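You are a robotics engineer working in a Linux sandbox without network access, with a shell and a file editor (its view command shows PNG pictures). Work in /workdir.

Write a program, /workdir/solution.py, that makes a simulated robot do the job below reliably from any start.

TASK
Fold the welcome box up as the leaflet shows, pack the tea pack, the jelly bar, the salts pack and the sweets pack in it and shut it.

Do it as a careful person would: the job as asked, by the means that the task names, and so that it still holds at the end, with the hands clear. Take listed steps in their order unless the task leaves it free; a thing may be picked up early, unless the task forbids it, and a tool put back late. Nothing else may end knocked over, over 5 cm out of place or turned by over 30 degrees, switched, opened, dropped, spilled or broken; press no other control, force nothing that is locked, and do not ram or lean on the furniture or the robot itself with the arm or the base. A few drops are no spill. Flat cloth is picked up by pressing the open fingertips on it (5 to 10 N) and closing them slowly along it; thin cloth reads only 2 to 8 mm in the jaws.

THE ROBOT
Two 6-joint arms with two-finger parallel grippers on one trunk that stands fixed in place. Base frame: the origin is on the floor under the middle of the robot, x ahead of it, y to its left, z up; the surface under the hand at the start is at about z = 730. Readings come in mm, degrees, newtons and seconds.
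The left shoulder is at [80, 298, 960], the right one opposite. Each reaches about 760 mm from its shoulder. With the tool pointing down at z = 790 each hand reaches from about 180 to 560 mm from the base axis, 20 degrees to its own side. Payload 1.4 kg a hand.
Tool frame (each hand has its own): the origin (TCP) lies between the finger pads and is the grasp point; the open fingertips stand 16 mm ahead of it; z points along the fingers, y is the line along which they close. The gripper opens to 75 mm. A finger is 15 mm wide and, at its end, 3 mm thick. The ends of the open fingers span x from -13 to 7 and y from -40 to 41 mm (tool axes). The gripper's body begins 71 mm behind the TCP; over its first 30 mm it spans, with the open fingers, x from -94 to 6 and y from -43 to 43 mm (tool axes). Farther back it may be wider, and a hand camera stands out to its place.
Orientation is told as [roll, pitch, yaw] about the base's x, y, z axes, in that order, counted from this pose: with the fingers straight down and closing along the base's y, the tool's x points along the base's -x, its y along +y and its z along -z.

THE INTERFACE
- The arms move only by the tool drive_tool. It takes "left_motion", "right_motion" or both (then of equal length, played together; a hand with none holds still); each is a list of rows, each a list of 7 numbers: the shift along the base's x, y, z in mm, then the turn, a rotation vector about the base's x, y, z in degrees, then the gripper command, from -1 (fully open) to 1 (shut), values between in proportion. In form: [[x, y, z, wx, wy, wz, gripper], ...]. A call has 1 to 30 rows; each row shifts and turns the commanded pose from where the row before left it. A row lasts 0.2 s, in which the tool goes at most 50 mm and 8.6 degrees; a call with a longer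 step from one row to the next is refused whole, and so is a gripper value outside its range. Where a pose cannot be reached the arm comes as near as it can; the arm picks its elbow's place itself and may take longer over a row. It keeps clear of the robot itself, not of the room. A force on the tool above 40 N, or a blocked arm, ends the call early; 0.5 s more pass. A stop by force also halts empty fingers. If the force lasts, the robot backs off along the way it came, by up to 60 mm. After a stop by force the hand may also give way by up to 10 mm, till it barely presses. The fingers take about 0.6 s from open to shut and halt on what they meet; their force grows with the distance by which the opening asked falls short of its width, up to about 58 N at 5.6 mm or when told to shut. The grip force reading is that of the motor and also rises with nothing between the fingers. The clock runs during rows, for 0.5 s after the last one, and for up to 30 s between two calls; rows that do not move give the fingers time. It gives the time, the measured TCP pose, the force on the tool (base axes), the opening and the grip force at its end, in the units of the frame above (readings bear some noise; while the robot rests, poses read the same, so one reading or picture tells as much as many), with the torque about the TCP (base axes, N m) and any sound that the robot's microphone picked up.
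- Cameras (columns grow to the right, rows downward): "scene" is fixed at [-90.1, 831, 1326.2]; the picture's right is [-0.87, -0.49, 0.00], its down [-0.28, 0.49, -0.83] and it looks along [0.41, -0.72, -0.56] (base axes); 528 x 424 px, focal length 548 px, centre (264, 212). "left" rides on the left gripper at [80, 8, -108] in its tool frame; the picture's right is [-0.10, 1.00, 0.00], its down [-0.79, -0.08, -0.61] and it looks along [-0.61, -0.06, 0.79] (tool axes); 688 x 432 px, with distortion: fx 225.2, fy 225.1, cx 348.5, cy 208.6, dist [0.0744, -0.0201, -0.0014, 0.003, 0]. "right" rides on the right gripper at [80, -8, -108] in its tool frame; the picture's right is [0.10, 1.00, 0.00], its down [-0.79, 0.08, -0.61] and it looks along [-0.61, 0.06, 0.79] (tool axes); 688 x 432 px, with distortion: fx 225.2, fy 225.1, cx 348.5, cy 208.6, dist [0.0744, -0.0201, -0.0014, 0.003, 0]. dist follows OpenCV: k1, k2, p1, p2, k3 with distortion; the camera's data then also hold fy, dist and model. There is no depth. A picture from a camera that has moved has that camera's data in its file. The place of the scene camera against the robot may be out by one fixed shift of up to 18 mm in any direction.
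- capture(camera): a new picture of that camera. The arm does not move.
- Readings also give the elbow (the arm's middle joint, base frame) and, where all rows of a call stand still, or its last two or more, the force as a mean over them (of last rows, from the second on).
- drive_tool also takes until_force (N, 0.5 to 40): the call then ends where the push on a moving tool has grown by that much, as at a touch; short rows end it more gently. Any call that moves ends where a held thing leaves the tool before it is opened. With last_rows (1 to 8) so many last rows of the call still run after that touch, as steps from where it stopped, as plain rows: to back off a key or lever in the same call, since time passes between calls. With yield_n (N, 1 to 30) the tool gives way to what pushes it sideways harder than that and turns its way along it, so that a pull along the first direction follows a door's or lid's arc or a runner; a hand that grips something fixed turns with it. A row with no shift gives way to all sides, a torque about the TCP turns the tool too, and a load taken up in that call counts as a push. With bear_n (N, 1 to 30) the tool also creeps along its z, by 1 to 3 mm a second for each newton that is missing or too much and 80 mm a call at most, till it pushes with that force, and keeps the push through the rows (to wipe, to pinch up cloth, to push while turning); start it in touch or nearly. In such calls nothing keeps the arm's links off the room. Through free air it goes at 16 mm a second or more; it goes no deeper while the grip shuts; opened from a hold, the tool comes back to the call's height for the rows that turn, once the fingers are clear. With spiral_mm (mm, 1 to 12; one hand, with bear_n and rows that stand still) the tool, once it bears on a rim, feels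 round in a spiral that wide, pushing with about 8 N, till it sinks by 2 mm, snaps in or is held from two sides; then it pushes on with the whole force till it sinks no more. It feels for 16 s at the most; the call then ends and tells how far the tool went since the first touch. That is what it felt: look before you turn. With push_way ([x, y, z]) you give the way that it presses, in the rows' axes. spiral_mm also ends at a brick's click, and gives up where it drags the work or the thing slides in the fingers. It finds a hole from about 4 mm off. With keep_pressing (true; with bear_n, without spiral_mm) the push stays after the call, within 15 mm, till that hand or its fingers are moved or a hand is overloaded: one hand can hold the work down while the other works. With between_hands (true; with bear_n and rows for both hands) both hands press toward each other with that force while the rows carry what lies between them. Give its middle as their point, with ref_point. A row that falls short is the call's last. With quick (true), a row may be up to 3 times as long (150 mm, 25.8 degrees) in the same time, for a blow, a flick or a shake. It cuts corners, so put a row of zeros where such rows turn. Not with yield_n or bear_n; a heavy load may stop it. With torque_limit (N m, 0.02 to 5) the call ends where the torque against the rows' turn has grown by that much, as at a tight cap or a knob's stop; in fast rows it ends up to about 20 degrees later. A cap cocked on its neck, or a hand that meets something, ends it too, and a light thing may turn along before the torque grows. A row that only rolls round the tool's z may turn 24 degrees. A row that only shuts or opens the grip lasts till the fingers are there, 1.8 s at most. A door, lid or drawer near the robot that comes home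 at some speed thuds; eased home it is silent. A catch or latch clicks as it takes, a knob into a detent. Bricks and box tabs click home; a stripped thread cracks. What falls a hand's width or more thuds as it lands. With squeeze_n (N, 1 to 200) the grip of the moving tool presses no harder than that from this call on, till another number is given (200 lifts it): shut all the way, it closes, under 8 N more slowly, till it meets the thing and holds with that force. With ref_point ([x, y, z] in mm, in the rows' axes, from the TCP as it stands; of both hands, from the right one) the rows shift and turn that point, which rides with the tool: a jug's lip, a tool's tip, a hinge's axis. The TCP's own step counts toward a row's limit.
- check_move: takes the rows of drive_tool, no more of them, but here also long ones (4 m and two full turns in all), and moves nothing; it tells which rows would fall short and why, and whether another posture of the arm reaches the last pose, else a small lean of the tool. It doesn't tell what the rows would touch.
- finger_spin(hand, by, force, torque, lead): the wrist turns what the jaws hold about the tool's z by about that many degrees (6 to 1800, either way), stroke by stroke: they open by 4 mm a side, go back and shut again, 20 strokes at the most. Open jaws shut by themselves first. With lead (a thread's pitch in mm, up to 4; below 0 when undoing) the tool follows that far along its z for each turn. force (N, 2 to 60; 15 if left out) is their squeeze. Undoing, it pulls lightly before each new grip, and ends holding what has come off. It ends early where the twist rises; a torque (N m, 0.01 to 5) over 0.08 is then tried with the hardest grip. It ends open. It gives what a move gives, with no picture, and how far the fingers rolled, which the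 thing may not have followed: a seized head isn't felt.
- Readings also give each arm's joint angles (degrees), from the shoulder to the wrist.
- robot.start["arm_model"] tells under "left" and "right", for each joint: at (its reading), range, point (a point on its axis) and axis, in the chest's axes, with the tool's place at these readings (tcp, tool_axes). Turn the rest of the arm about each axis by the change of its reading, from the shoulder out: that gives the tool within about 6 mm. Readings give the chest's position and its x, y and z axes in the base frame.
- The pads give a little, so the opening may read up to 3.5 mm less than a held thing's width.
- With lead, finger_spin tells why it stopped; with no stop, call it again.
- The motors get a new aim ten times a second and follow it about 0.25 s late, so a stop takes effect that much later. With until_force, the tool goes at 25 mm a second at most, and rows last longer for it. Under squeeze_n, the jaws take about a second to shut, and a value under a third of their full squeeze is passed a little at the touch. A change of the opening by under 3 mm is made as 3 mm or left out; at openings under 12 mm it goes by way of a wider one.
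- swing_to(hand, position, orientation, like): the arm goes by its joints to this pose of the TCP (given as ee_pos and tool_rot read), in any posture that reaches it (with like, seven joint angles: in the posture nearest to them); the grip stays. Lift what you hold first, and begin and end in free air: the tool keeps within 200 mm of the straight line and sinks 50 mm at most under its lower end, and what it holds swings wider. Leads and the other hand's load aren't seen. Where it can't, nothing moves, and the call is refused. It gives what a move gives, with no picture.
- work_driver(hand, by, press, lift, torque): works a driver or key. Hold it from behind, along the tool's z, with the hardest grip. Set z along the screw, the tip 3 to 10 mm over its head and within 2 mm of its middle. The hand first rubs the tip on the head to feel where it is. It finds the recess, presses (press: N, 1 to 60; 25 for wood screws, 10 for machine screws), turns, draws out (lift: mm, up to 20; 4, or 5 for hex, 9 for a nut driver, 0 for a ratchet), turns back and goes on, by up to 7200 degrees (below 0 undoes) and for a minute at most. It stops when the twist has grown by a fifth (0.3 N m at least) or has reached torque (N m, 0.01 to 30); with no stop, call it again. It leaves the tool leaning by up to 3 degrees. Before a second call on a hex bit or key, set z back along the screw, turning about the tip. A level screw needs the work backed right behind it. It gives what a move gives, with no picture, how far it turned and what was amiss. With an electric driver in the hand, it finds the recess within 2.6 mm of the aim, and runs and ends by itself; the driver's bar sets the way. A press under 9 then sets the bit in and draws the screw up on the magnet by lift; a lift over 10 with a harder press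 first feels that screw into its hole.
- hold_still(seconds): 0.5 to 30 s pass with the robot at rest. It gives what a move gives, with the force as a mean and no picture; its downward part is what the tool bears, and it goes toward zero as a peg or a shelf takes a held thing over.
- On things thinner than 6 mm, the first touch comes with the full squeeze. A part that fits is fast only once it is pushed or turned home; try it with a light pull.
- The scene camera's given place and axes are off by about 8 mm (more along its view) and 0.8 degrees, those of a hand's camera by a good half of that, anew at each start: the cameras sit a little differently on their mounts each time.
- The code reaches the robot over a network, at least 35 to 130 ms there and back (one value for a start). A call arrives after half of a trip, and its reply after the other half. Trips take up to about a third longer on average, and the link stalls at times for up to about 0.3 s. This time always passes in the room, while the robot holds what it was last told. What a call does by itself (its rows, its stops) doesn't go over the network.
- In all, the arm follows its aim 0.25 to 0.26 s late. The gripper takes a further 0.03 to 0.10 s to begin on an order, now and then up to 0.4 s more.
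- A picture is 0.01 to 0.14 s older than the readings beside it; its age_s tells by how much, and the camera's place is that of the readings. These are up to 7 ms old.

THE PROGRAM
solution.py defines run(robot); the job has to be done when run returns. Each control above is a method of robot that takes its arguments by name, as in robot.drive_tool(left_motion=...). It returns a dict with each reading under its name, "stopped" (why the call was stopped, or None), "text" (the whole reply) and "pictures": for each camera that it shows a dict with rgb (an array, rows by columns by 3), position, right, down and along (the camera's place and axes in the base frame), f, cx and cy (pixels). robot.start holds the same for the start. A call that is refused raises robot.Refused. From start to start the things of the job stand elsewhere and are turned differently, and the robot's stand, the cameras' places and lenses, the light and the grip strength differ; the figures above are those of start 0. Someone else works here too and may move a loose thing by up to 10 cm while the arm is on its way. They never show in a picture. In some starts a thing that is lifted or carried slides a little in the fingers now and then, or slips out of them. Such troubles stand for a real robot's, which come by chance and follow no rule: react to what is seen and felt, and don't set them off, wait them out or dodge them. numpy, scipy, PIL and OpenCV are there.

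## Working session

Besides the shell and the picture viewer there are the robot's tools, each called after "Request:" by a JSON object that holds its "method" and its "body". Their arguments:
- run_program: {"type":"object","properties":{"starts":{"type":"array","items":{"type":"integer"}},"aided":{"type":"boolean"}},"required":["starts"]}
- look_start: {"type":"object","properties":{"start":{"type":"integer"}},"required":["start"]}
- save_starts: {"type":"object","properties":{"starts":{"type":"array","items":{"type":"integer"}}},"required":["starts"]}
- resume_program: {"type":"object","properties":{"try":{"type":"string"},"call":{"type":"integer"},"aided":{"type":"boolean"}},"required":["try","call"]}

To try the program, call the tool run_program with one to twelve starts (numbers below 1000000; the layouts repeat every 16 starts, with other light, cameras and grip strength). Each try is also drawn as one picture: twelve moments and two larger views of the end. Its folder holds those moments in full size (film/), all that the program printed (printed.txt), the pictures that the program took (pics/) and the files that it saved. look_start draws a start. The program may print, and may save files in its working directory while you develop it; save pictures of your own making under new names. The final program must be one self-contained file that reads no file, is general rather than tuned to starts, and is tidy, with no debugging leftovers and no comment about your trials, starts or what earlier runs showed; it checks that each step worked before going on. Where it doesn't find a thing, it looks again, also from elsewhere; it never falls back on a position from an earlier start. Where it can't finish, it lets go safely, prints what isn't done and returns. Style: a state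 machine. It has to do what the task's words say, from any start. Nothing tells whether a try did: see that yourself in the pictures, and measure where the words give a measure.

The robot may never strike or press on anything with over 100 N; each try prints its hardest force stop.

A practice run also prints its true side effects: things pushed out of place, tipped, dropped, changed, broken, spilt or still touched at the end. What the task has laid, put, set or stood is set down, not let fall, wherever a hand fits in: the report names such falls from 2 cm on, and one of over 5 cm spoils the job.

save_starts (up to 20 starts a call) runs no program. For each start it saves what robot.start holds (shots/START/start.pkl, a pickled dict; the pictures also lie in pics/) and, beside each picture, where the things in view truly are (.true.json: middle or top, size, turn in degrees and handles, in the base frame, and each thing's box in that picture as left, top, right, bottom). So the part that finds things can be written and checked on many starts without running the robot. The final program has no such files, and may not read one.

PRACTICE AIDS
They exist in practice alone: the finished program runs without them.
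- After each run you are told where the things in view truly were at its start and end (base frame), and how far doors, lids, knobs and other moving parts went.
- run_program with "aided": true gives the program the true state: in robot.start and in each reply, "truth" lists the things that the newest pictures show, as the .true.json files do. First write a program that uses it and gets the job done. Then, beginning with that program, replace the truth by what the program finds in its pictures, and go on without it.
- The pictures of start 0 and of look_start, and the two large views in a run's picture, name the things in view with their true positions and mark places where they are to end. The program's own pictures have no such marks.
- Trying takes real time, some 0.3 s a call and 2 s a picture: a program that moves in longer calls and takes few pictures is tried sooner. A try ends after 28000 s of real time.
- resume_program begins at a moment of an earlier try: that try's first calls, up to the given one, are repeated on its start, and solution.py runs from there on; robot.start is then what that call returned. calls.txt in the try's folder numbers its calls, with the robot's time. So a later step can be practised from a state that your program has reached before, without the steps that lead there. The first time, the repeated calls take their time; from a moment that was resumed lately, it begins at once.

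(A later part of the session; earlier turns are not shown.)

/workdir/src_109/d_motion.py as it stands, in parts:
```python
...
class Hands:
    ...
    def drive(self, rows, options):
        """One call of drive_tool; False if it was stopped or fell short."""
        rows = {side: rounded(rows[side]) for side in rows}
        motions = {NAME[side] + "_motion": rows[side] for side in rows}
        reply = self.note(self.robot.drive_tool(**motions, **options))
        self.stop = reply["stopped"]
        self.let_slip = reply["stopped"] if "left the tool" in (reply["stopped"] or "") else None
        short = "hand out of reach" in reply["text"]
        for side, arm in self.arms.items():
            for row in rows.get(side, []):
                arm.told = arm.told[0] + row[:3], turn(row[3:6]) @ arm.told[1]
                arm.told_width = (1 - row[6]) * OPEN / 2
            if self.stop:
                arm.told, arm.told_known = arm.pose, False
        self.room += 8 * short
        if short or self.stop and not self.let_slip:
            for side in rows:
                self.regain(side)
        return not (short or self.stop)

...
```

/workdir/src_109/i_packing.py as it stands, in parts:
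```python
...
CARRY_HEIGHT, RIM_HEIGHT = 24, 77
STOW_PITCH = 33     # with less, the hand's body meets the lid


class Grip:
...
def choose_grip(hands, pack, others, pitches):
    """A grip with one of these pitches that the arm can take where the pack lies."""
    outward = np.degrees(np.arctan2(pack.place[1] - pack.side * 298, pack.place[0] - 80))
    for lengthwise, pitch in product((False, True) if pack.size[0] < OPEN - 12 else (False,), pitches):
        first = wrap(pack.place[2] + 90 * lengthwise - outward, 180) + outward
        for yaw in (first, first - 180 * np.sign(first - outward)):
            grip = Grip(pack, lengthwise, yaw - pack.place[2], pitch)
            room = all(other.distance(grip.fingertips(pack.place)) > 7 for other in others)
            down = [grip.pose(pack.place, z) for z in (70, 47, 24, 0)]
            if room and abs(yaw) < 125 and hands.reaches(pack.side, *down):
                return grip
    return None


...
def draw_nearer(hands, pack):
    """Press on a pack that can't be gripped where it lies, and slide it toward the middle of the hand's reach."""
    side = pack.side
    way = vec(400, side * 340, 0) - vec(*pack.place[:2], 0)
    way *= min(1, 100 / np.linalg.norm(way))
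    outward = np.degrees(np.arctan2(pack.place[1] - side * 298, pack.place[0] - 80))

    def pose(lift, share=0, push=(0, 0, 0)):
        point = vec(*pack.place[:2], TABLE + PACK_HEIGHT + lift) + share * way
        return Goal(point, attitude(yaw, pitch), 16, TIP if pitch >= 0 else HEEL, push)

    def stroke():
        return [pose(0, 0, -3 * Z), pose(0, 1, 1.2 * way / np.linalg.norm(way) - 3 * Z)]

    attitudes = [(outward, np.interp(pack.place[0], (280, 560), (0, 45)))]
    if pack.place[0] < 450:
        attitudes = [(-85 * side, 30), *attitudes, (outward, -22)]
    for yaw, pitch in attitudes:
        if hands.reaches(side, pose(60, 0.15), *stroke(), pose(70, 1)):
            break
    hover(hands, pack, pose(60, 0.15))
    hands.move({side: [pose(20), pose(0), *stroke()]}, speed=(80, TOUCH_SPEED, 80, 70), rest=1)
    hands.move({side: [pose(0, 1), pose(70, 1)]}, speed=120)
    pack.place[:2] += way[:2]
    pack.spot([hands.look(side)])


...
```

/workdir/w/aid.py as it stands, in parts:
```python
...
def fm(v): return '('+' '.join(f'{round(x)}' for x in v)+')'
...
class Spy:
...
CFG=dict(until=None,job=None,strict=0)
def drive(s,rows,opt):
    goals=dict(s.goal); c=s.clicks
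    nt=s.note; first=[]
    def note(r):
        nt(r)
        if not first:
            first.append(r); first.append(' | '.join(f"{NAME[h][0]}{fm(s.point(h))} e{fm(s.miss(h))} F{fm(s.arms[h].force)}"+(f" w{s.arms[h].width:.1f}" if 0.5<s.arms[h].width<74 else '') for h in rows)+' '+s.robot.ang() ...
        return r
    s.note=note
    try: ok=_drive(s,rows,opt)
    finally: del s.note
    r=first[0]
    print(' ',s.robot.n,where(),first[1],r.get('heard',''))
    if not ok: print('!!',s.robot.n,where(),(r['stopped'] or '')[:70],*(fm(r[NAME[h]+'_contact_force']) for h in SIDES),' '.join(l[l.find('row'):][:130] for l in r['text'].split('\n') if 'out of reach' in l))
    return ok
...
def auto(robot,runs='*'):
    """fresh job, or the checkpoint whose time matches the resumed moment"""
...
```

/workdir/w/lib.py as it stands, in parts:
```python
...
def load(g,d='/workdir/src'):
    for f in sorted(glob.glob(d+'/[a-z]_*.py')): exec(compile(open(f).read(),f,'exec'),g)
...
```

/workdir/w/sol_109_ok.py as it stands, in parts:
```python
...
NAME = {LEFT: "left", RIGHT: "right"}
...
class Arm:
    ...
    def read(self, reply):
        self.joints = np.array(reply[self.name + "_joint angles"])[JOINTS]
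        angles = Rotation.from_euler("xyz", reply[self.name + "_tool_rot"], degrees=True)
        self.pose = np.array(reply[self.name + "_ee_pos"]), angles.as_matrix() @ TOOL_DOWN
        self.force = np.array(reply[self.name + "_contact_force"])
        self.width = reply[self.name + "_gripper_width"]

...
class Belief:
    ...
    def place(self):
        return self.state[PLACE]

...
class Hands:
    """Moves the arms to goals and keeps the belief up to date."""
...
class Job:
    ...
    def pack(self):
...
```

View /workdir/w/m155.png

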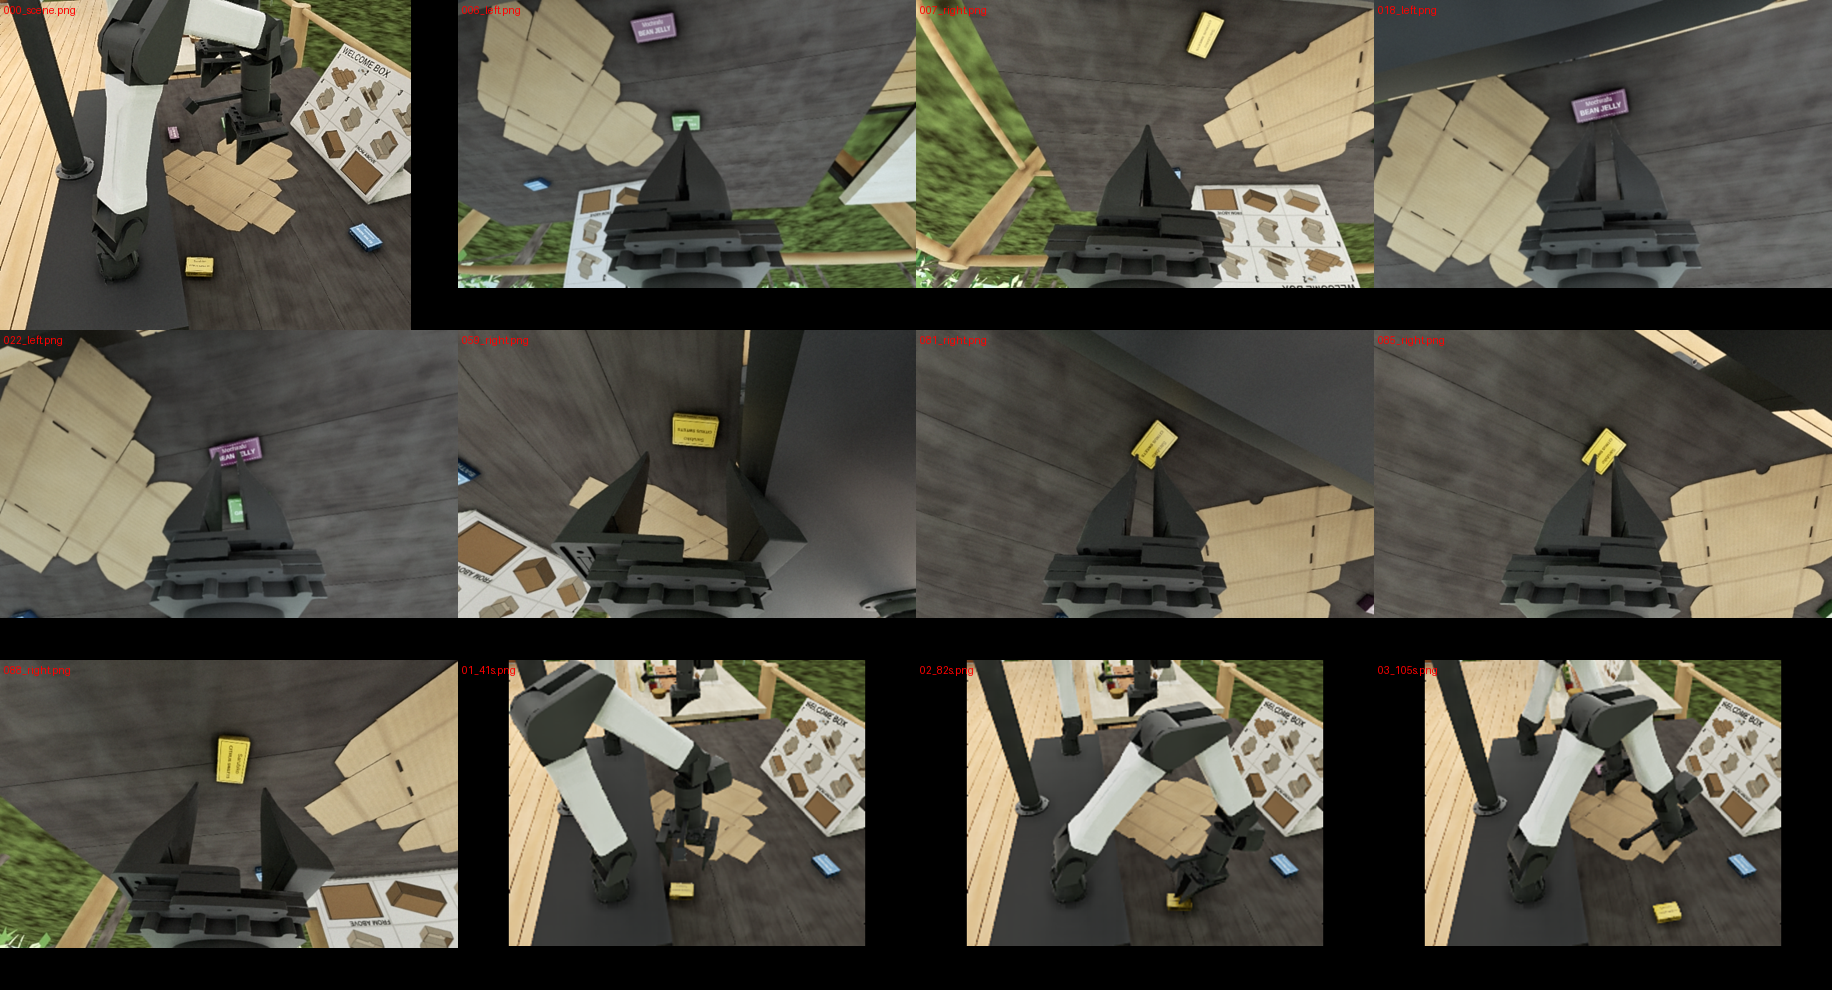

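```bash
cd /workdir && python3 - <<'E'
import json
for s in range(16):
    T={}
    for c in ['scene','left','right']:
        for t in json.load(open(f'shots/{s}/pics/000_{c}.true.json'))['things']: T[t['name']]=t
    print(s,' '.join(f"{n[:3]}({t.get('centre',t.get('top'))[0]:.0f},{t.get('centre',t.get('top'))[1]:.0f},{t['yaw']:.0f})" for n,t in T.items() if 'size' in t and ('pack' in n or 'bar' in n)))
E
cat > solution.py <<'EOT'
import sys; sys.path.insert(0,'/workdir/w')
from aid import *
import aid
_d=Hands.drive
def d(s,rows,opt):
    nt=Spy.note
    def note(sp,r):
        nt(sp,r)
        if r.get('stopped') or 'out of reach' in r.get('text',''): print('TEXT',r['text'][:900].replace('\n',' / '))
    Spy.note=note
    try: return _d(s,rows,opt)
    finally: Spy.note=nt
Hands.drive=d
_r=Hands.reaches
def rr(s,side,*goals):
    n=s.robot.n; ok=_r(s,side,*goals)
    if s.robot.n>n: print('  reach',ok,NAME[side][0],s.room,fm(goals[0].tcp),fm(goals[0].frame[:,2]*100),fm(goals[0].frame[:,0]*100),s.robot.last['text'][:160].replace('\n',' / '))
    return ok
Hands.reaches=rr
@main
def run(robot):
    CFG.update(until='ALIGN',strict=0)
    job=auto(robot,'')
    job.run()
EOT
head -20 w/lib.py
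```

```text
0 tea(513,364,137) jel(364,502,-44) sal(617,-112,-129) swe(275,-58,57)
1 tea(283,348,120) jel(399,442,-157) sal(315,-234,-178) swe(516,-223,165)
2 tea(239,445,133) jel(400,489,78) sal(558,-172,18) swe(467,-122,-171)
3 tea(338,512,96) jel(486,358,-106) sal(529,-125,-167) swe(302,-233,163)
4 tea(452,247,178) jel(391,353,121) sal(450,-242,82) swe(369,-354,-112)
5 tea(432,424,29) jel(218,331,-163) sal(207,-199,61) swe(580,-103,108)
6 tea(400,441,-56) jel(593,319,-72) sal(278,-123,2) swe(462,-115,-167)
7 tea(462,402,25) jel(400,323,-5) sal(472,-335,140) swe(268,-239,69)
8 tea(584,331,-26) jel(452,388,179) sal(392,-210,-132) swe(604,-169,-18)
9 tea(493,212,-30) jel(542,336,-168) sal(564,-346,-145) swe(313,-341,-123)
10 tea(548,254,82) jel(429,415,-15) sal(515,-172,-79) swe(362,-226,6)
11 tea(408,315,85) jel(214,287,91) sal(598,-240,-79) swe(209,-246,-14)
12 tea(502,504,171) jel(500,404,-170) sal(632,-216,1) swe(429,-171,3)
13 tea(442,287,-10) jel(342,247,-78) sal(350,-344,119) swe(513,-325,50)
14 tea(449,267,-142) jel(510,150,49) sal(436,-255,-5) swe(268,-297,-119)
15 tea(600,433,2) jel(504,325,-139) sal(520,-114,156) swe(305,-142,-80)
import glob,os,sys,pickle,time
import numpy as np
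np.set_printoptions(precision=1,suppress=True,linewidth=170)
def load(g,d='/workdir/src'):
    for f in sorted(glob.glob(d+'/[a-z]_*.py')): exec(compile(open(f).read(),f,'exec'),g)
load(globals())
def overlay(b,pic,name=None,zoom=1,allp=False):
    im=cv2.resize(np.clip(pic.rgb,0,255).astype(np.uint8),None,fx=zoom,fy=zoom,interpolation=cv2.INTER_CUBIC)
    pa,pts,al,ou,hid=b.visible_edges(pic,b.frames)
    for p,h in zip(pic.project(pts),hid): cv2.circle(im,tuple(np.round((p+.5)*zoom-.5).astype(int)),0 if zoom==1 else 1,(255,0,0) if h else (0,255,255),-1)
    if name: cv2.putText(im,name,(4,14),0,0.5,(255,255,0))
    return im
def sheet(ims,cols,f='/workdir/w/t.png',sc=1):
    ims=[cv2.resize(i,None,fx=sc,fy=sc,interpolation=cv2.INTER_AREA) for i in ims]
    ims=ims+[0*ims[0]]*(-len(ims)%cols)
    cv2.imwrite(f,np.vstack([np.hstack(ims[i:i+cols]) for i in range(0,len(ims),cols)])[...,::-1])
```

Request:
{"method": "run_program", "body": {"starts": [155], "aided": true}}

```text
start 155: the program ran to its end; ended at 80 s after 76 calls; force stops 0; side effects: none; picture: runs/110_start155/film.png
truly, at the start (base frame, mm): welcome box middle [307.0, 12.0, 731.0], turned -52.0 degrees; tea pack middle [409.0, 315.0, 738.0], turned 85.0 degrees; welcome box inside top [310.0, 15.0, 732.0], turned -52.0 degrees; jelly bar middle [214.0, 287.0, 738.0], turned 91.0 degrees; salts pack middle [597.0, -240.0, 738.0], turned -79.0 degrees; sweets pack middle [209.0, -246.0, 738.0], turned -14.0 degrees; welcome box right front ear middle [314.0, -130.0, 731.0], turned to -0.0 degrees (shut 90.0, open 0.0); welcome box right outer wall middle [383.0, -84.0, 731.0], turned to -0.0 degrees (shut 90.0, open 0.0); welcome box right wall top middle [402.0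, -108.0, 731.0], turned to 0.0 degrees (shut 90.0, open 0.0); welcome box front wall middle [241.0, -40.0, 731.0], turned to 0.0 degrees (shut 90.0, open 0.0); welcome box right inner wall middle [421.0, -132.0, 731.0], turned to 0.0 degrees (shut 90.0, open 0.0); welcome box left back ear middle [301.0, 154.0, 731.0], turned to 0.0 degrees (shut 90.0, open 0.0); welcome box right back ear middle [444.0, -27.0, 731.0], turned to 0.0 degrees (shut 90.0, open 0.0); welcome box left outer wall middle [232.0, 108.0, 731.0], turned to -0.0 degrees (shut 90.0, open 0.0); welcome box left wall top middle [213.0, 132.0, 731.0], turned to 0.0 degrees (shut 90.0, open 0.0); welcome box left lid wing middle [375.0, 201.0, 731.0], turned to 0.0 degrees (shut 90.0, open 0.0)
truly, at the end (base frame, mm): welcome box middle [307.0, 12.0, 731.0], turned -52.0 degrees; tea pack middle [409.0, 315.0, 738.0], turned 85.0 degrees; welcome box inside top [310.0, 15.0, 732.0], turned -52.0 degrees; jelly bar middle [314.0, 308.0, 738.0], turned 91.0 degrees; salts pack middle [597.0, -240.0, 738.0], turned -79.0 degrees; sweets pack middle [353.0, -337.0, 738.0], turned -1.0 degrees; welcome box right front ear middle [314.0, -130.0, 731.0], turned to -0.0 degrees (shut 90.0, open 0.0); welcome box right inner wall middle [421.0, -132.0, 731.0], turned to 0.0 degrees (shut 90.0, open 0.0); welcome box right wall top middle [402.0, -108.0, 731.0], turned to 0.0 degrees (shut 90.0, open 0.0); welcome box right outer wall middle [383.0, -84.0, 731.0], turned to -0.0 degrees (shut 90.0, open 0.0); welcome box left lid wing middle [375.0, 201.0, 731.0], turned to 0.0 degrees (shut 90.0, open 0.0); welcome box left back ear middle [301.0, 154.0, 731.0], turned to 0.0 degrees (shut 90.0, open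 0.0); welcome box left inner wall middle [194.0, 156.0, 731.0], turned to 0.0 degrees (shut 90.0, open 0.0); welcome box left wall top middle [213.0, 132.0, 731.0], turned to 0.0 degrees (shut 90.0, open 0.0); welcome box left outer wall middle [232.0, 108.0, 731.0], turned to -0.0 degrees (shut 90.0, open 0.0); welcome box front wall middle [241.0, -40.0, 731.0], turned to 0.0 degrees (shut 90.0, open 0.0)
truly, parts that move: welcome box right front ear turns from 90 (shut) to 0 (open) degrees: -0 at the start, -0 to -0 on the way, -0 at the end; welcome box right outer wall turns from 90 (shut) to 0 (open) degrees: -0 at the start, -0 to -0 on the way, -0 at the end; welcome box right wall top turns from 90 (shut) to 0 (open) degrees: 0 at the start, 0 to 0 on the way, 0 at the end; welcome box front wall turns from 90 (shut) to 0 (open) degrees: 0 at the start, 0 to 0 on the way, 0 at the end; welcome box right inner wall turns from 90 (shut) to 0 (open) degrees: 0 at the start, 0 to 0 on the way, 0 at the end; welcome box left back ear turns from 90 (shut) to 0 (open) degrees: 0 at the start, 0 to 0 on the way, 0 at the end; welcome box right back ear turns from 90 (shut) to 0 (open) degrees: 0 at the start, 0 to 0 on the way, 0 at the end; welcome box left outer wall turns from 90 (shut) to 0 (open) degrees: -0 at the start, -0 to -0 on the way, -0 at the end
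```

```bash
cd /workdir && cp w/sol_109_ok.py solution.py; cut -c1-1000 runs/110_start155/out.txt | head -70
```

```text
  1 d:11 l(400 170 200) e(0 0 0) F(-3 0 0) | r(398 171 203) e(-2 -1 3) F(-2 0 -1) B(307 12 0)38  
= 2 review 0.75  err (-1 -5 3) 
  spot tea (396 314 88) 1.4 err (-13 -1 3)
  spot sal (605 -232 -76) 2.1 err (8 8 3)
  4 d:11 l(191 275 218) e(2 1 -2) F(1 -1 1) | r(-255 242 220) e(0 -2 1) F(1 0 1) B(307 12 0)38  
= 5 review 0.72  err (2 -1 2) 
  spot jel (211 287 -87) 2.5 err (-3 0 2)
  spot swe (217 -247 -11) 1.4 err (8 -1 3)
# SURVEY 0-6 t=7 B(307 12 0)38 
  reach False l 10 (210 292 818) (2 -42 -91) (-5 91 -42) left hand would fall short: row 4 (row 4: the arm would meet the robot's body; short by 12.0 mm and 0.0 degrees; no clear posture reaches the last pose from her
  reach False l 10 (211 281 818) (-2 42 -91) (5 -91 -42) left hand would fall short: row 3, 4 (row 3: the arm would meet the robot's body; short by 20.0 mm and 0.0 degrees; another posture of the arm reaches the last 
  reach False l 10 (211 290 819) (1 -21 -98) (-5 98 -21) left hand would fall short: row 4 (row 4: the arm would meet the robot's body; short by 19.0 mm and 0.0 degrees; no clear posture reaches the last pose from her
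  reach False l 10 (211 284 819) (-1 21 -98) (5 -98 -21) left hand would fall short: row 3, 4 (row 3: the arm would meet the robot's body; short by 16.0 mm and 0.0 degrees; no clear posture reaches the last pose from 
  reach False l 10 (210 294 817) (3 -59 -81) (-4 81 -59) left hand would fall short: row 4 (row 4: the arm would meet the robot's body; short by 15.0 mm and 0.0 degrees; no clear posture reaches the last pose from her
  reach True l 10 (211 288 820) (0 0 -100) (-5 100 0) every row is in reach
  13 d:11 l(103 274 78) e(1 0 0) F(0 0 0) w53.5 B(307 12 0)38  
  14 hover:48 look l d (1 -2 2) err (1 2 2) 
  spot jel (206 286 -88) 0.8 err (-8 -1 1)
TEXT time_s: 13.1 / left_ee_pos: [218.1, 285.3, 808.1] / left_tool_rot: [2.4, 0.0, -88.6] / left_contact_force: [-0.3, -0.7, 0.0] / left_wrist_torque: [0.0, 0.0, 0.02] / left_gripper_width: 53.5 / left_grasp_force: 0.1 / left_joint angles: [21.2, -9.6, 0.0, 156.3, 31.0, 91.0, -67.4] / left_elbow: [37.8, 308.9, 1219.9] / left hand out of reach, approached as far as the arm can: row 1 (row 1: the arm would meet the robot's body; short by 9.0 mm and 0.0 degrees) / right_ee_pos: [267.2, -340.4, 968.1] / right_tool_rot: [1.5, 1.2, -3.4] / right_contact_force: [0.7, -0.5, -0.2] / right_wrist_torque: [0.02, 0.04, 0.01] / right_gripper_width: 0.0 / right_grasp_force: 46.1 / right_joint angles: [-10.6, -2.4, 0.0, 109.9, 73.9, 88.6, -7.2] / right_elbow: [68.9, -302.0, 1224.1] / left joints allow a turn about the tool's z of: [0.0, -70.0] / chest position: [0.0, 0.0, 959.9] / chest axes: [[1.0, 0.0, 0.0], [0.0, 1.0, 0.0], [0.0, 0.0, 1.0]]
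  17 d:11 l(102 270 64) e(6 0 33) F(0 -1 0) w53.5 B(307 12 0)38  
!! 17 d:11  (0 -1 0) (1 0 0) row 1 (row 1: the arm would meet the robot's body; short by 9.0 mm and 0.0 degrees)
While clearing the packs from around the blank: a pose was out of reach
  18 d:11 l(104 278 80) e(1 -1 0) F(0 0 0) B(307 12 0)38  
  19 d:11 l(116 293 129) e(0 -2 1) F(0 -1 0) B(307 12 0)38  
  20 d:11 r(-257 245 219) e(0 0 0) F(1 -1 0) B(307 12 0)38  
  21 d:11 r(-270 260 266) e(-1 0 1) F(-1 0 -1) B(307 12 0)38  
# CLEAR 6-21 t=20 B(307 12 0)38 
  22 d:11 l(170 60 198) e(-1 -1 0) F(-2 1 0) | r(-48 199 199) e(-1 0 1) F(-1 0 0) B(307 12 0)38  
= 23 review 0.75  err (-2 0 2) 
  spot tea (397 315 88) 1.3 err (-12 0 3)
  spot sal (602 -228 -78) 2.3 err (5 12 1)
  25 d:11 l(188 270 219) e(3 -1 1) F(0 0 1) | r(-255 245 217) e(0 0 -1) F(2 0 0) B(307 12 0)38  
= 26 review 0.72  err (0 2 2) 
  spot jel (207 287 -87) 1.1 err (-7 0 2)
  spot swe (216 -244 -11) 1.3 err (7 2 3)
# SURVEY 21-27 t=28 B(307 12 0)38 
  reach False l 18 (207 293 818) (2 -42 -91) (-5 91 -42) left hand would fall short: row 2, 3, 4 (row 2: the arm would meet the robot's body; short by 11.0 mm and 0.0 degrees; no clear posture reaches the last pose fr
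  reach False l 18 (208 282 818) (-2 42 -91) (5 -91 -42) left hand would fall short: row 3, 4 (row 3: the arm would meet the robot's body; short by 25.0 mm and 0.0 degrees; no clear posture reaches the last pose from 
  reach False l 18 (207 290 819) (1 -21 -98) (-5 98 -21) left hand would fall short: row 2, 3, 4 (row 2: the arm would meet the robot's body; short by 4.0 mm and 0.0 degrees; no clear posture reaches the last pose fro
  reach False l 18 (208 284 819) (-1 21 -98) (5 -98 -21) left hand would fall short: row 3, 4 (row 3: the arm would meet the robot's body; short by 19.0 mm and 0.0 degrees; no clear posture reaches the last pose from 
  reach False l 18 (207 294 817) (3 -59 -81) (-4 81 -59) left hand would fall short: row 2, 3, 4 (row 2: the arm would meet the robot's body; short by 20.0 mm and 0.0 degrees; no clear posture reaches the last pose fr
  reach False l 18 (207 288 820) (0 0 -100) (-5 100 0) left hand would fall short: row 3, 4 (row 3: the arm would meet the robot's body; short by 24.0 mm and 0.0 degrees; no clear posture reaches the last pose from 
  reach False l 18 (207 286 820) (0 0 -100) (5 -100 0) left hand would fall short: row 3, 4 (row 3: the arm would meet the robot's body; short by 24.0 mm and 0.0 degrees; no clear posture reaches the last pose from 
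  reach False l 18 (228 291 822) (0 0 -100) (-100 9 0) left hand would fall short: row 1, 2, 3 (row 1: the arm would meet the robot's body; short by 38.0 mm and 1.0 degrees; another posture of the arm reaches the la
  reach True l 18 (219 291 824) (-37 3 -93) (-92 8 37) every row is in reach
  37 d:11 l(114 263 76) e(3 -3 1) F(1 0 -1) w16.1 B(307 12 0)38  
  38 hover:48 look l d (2 1 -1) err (1 2 2) 
  spot jel (206 286 -88) 1.1 err (-8 -1 1)
  39 d:11 l(191 225 14) e(7 -3 -1) F(0 0 2) w16.1 B(307 12 0)38  
  40 d:11 l(186 229 83) e(0 -3 -2) F(-1 0 -1) w16.1 B(307 12 0)38  
  41 draw_nearer:99 look l d (3 -1 -1) err (2 2 2) 
  spot jel (307 310 -90) 3.0 err (-7 2 -1)
# CLEAR 27-41 t=37 B(307 12 0)38 
  reach True r 10 (216 -245 820) (0 0 -100) (-19 -98 0) every row is in reach
TEXT time_s: 40.4 / left_ee_pos: [305.8, 306.3, 829.9] / left_tool_rot: [1.2, 20.4, -6.4] / left_contact_force: [0.4, 0.8, 0.4] / left_wrist_torque: [0.0, 0.01, 0.01] / left_gripper_width: 16.1 / left_grasp_force: 0.1 / left_joint angles: [1.4, 32.5, 0.0, 105.8, 62.0, 93.0, -4.7] / left_elbow: [222.0, 296.1, 1183.1] / right_ee_pos: [212.7, -249.4, 825.8] / right_tool_rot: [2.2, 0.2, 73.7] / right_contact_force: [0.7, 1.4, -0.3] / right_wrist_torque: [0.03, -0.02, -0.04] / right_gripper_width: 75.0 / right_grasp_force: 0.0 / right_joint angles: [28.1, -4.5, 0.0, 146.8, 39.4, 88.7, -45.5] / right_elbow: [59.1, -300.0, 1223.0] / right hand out of reach, approached as far as the arm can: row 10 (row 10: the arm would meet the robot's body; short by 5.0 mm and 2.0 degrees) / right joints allow a turn about the tool's z of: [40.0, 0.0] / chest position: [0.0, 0.0, 959.9] / chest axes: [[1.0, 0.0, 0.0], [0.0, 1.0, 0.0], [0.0, 0.0, 1.0]]
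  45 d:11 r(-236 140 81) e(2 -1 5) F(1 1 0) B(307 12 0)38  
!! 45 d:11  (0 1 0) (1 1 0) row 10 (row 10: the arm would meet the robot's body; short by 5.0 mm and 2.0 degrees)
While clearing the packs from around the blank: a pose was out of reach
  46 d:11 l(178 236 89) e(1 -1 1) F(1 0 0) B(307 12 0)38  
  47 d:11 l(196 244 129) e(0 -2 -1) F(1 0 0) B(307 12 0)38  
  48 d:11 r(-245 145 96) e(0 0 0) F(0 -1 0) B(307 12 0)38  
  49 d:11 r(-259 159 140) e(-2 0 -1) F(1 -1 0) B(307 12 0)38  
# CLEAR 41-49 t=48 B(307 12 0)38 
  50 d:11 l(170 59 200) e(1 -1 2) F(-2 1 -1) | r(-49 198 199) e(-2 1 1) F(-2 0 -1) B(307 12 0)38  
= 51 review 0.75  err (0 -2 2) 
  spot tea (401 315 88) 1.2 err (-8 0 3)
  spot sal (603 -231 -78) 2.3 err (6 9 1)
  53 d:11 l(184 274 218) e(2 -1 0) F(1 -1 0) | r(-253 245 220) e(2 0 2) F(1 0 1) B(307 12 0)38  
= 54 review 0.72  err (2 3 2) 
  spot jel (310 310 -88) 1.6 err (-4 2 1)
```

```bash
cd /workdir && cut -c1-220 runs/110_start155/out.txt | tail -n +71 | head -40; python3 - <<'E'
import re
p='src/i_packing.py'; s=open(p).read()
s=s.replace('''STOW_PITCH = 33     # with less, the hand's body meets the lid
''','''STOW_PITCH = 33     # with less, the hand's body meets the lid
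NEAREST_GRIP = 245  # nearer to the trunk than this, the open hand has no room to turn
''')
s=s.replace('''    """A grip with one of these pitches that the arm can take where the pack lies."""
''','''    """A grip with one of these pitches that the arm can take where the pack lies."""
    if pack.place[0] < NEAREST_GRIP:
        return None
''')
s=s.replace('''    if pack.place[0] < 450:
        attitudes = [(-85 * side, 30), *attitudes, (outward, -22)]
''','''    if pack.place[0] < NEAREST_GRIP:
        attitudes = [(outward, -22), (outward, -30), (0, -22)]
    elif pack.place[0] < 450:
        attitudes = [(-85 * side, 30), *attitudes, (outward, -22)]
''')
open(p,'w').write(s)
p='src/d_motion.py'; s=open(p).read()
s=s.replace('''        self.room += 8 * short
''','''        self.room += 8 * (short or "robot's body" in (self.stop or ""))
''')
open(p,'w').write(s)
E
diff -r src src_109
cat > w/dev_clear.py <<'EOT'
import sys; sys.path.insert(0,'/workdir/w')
from aid import *
_r=Hands.reaches
def rr(s,side,*goals):
    n=s.robot.n; ok=_r(s,side,*goals)
    print('  reach',ok,NAME[side][0],s.room,fm(goals[0].tcp),fm(goals[0].frame[:,2]*100),fm(goals[0].frame[:,0]*100),s.robot.last['text'][:110].replace('\n',' / ') if s.robot.n>n else 'own')
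    return ok
Hands.reaches=rr
@main
def run(robot):
    CFG.update(until='ALIGN',strict=0)
    job=auto(robot,'')
    job.run()
EOT
cp w/dev_clear.py solution.py
```

```text
  spot swe (216 -244 -12) 1.2 err (7 2 2)
# SURVEY 49-55 t=55 B(307 12 0)38 
  reach False r 18 (216 -245 820) (0 0 -100) (-20 -98 0) right hand would fall short: row 3, 4 (row 3: the arm would meet the robot's body; short by 20.0 mm and 0.0 degrees; no clear posture reaches the last pose from
  reach False r 18 (217 -243 820) (0 0 -100) (20 98 0) right hand would fall short: row 2, 3, 4 (row 2: the arm would meet the robot's body; short by 17.0 mm and 0.0 degrees; no clear posture reaches the last pose f
  reach False r 18 (229 -252 823) (4 50 -87) (-8 -86 -50) right hand would fall short: row 2 (row 2: the arm would meet the robot's body; short by 43.0 mm and 1.0 degrees; another posture of the arm reaches the last po
  reach False r 18 (236 -248 822) (0 0 -100) (-93 -37 0) right hand would fall short: row 1, 2 (row 1: the arm would meet the robot's body; short by 13.0 mm and 2.0 degrees; another posture of the arm reaches the last
  reach True r 18 (227 -251 824) (-35 -14 -93) (-86 -34 37) every row is in reach
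  61 d:11 r(-230 153 77) e(0 0 2) F(0 0 1) w15.9 B(307 12 0)38  
  62 hover:48 look r d (2 0 0) err (1 3 2) 
  spot swe (216 -245 -12) 0.9 err (7 1 2)
  63 d:11 r(-198 234 15) e(1 0 1) F(-1 1 4) w15.8 B(307 12 0)38  
  64 d:11 r(-200 232 83) e(-2 0 -1) F(0 0 0) w15.9 B(307 12 0)38  
  65 draw_nearer:99 look r d (1 0 1) err (1 3 2) 
  spot swe (303 -290 -12) 0.8 err (9 4 2)
# CLEAR 55-65 t=65 B(307 12 0)38 
  reach True r 10 (299 -289 819) (20 -4 -98) (-96 20 -21) every row is in reach
  67 d:11 r(-200 230 77) e(1 0 1) F(1 1 0) w59.8 B(307 12 0)38  
  68 hover:48 look r d (1 2 1) err (1 3 2) 
  spot swe (302 -290 -12) 0.6 err (8 4 2)
  69 d:11 r(-201 227 32) e(-2 1 1) F(0 0 0) w59.8 B(307 12 0)38  
  70 d:11 r(-199 229 7) e(1 0 1) F(0 0 0) w59.8 B(307 12 0)38  
  71 d:11 r(-200 229 7) e(-1 0 1) F(0 0 0) w35.5 B(307 12 0)38  
  72 d:11 r(-200 227 29) e(-2 1 -2) F(0 0 -1) w35.5 B(307 12 0)38  
  73 d:11 r(-181 296 31) e(-1 1 1) F(-1 0 0) w35.5 B(307 12 0)38  
  74 d:11 r(-181 299 7) e(1 0 1) F(0 1 1) w35.5 B(307 12 0)38  
  75 d:11 r(-182 297 6) e(-1 0 -1) F(1 -1 0) w60.0 B(307 12 0)38  
  76 d:11 r(-181 297 79) e(0 1 -2) F(0 1 0) w60.0 B(307 12 0)38  
# CLEAR 65-76 t=80 B(307 12 0)38 
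diff -r src/d_motion.py src_109/d_motion.py
135c135
<         self.room += 8 * (short or "robot's body" in (self.stop or ""))
---
>         self.room += 8 * short
diff -r src/i_packing.py src_109/i_packing.py
7d6
< NEAREST_GRIP = 245  # nearer to the trunk than this, the open hand has no room to turn
33,34d31
<     if pack.place[0] < NEAREST_GRIP:
<         return None
93,95c90
<     if pack.place[0] < NEAREST_GRIP:
<         attitudes = [(outward, -22), (outward, -30), (0, -22)]
<     elif pack.place[0] < 450:
---
>     if pack.place[0] < 450:
```

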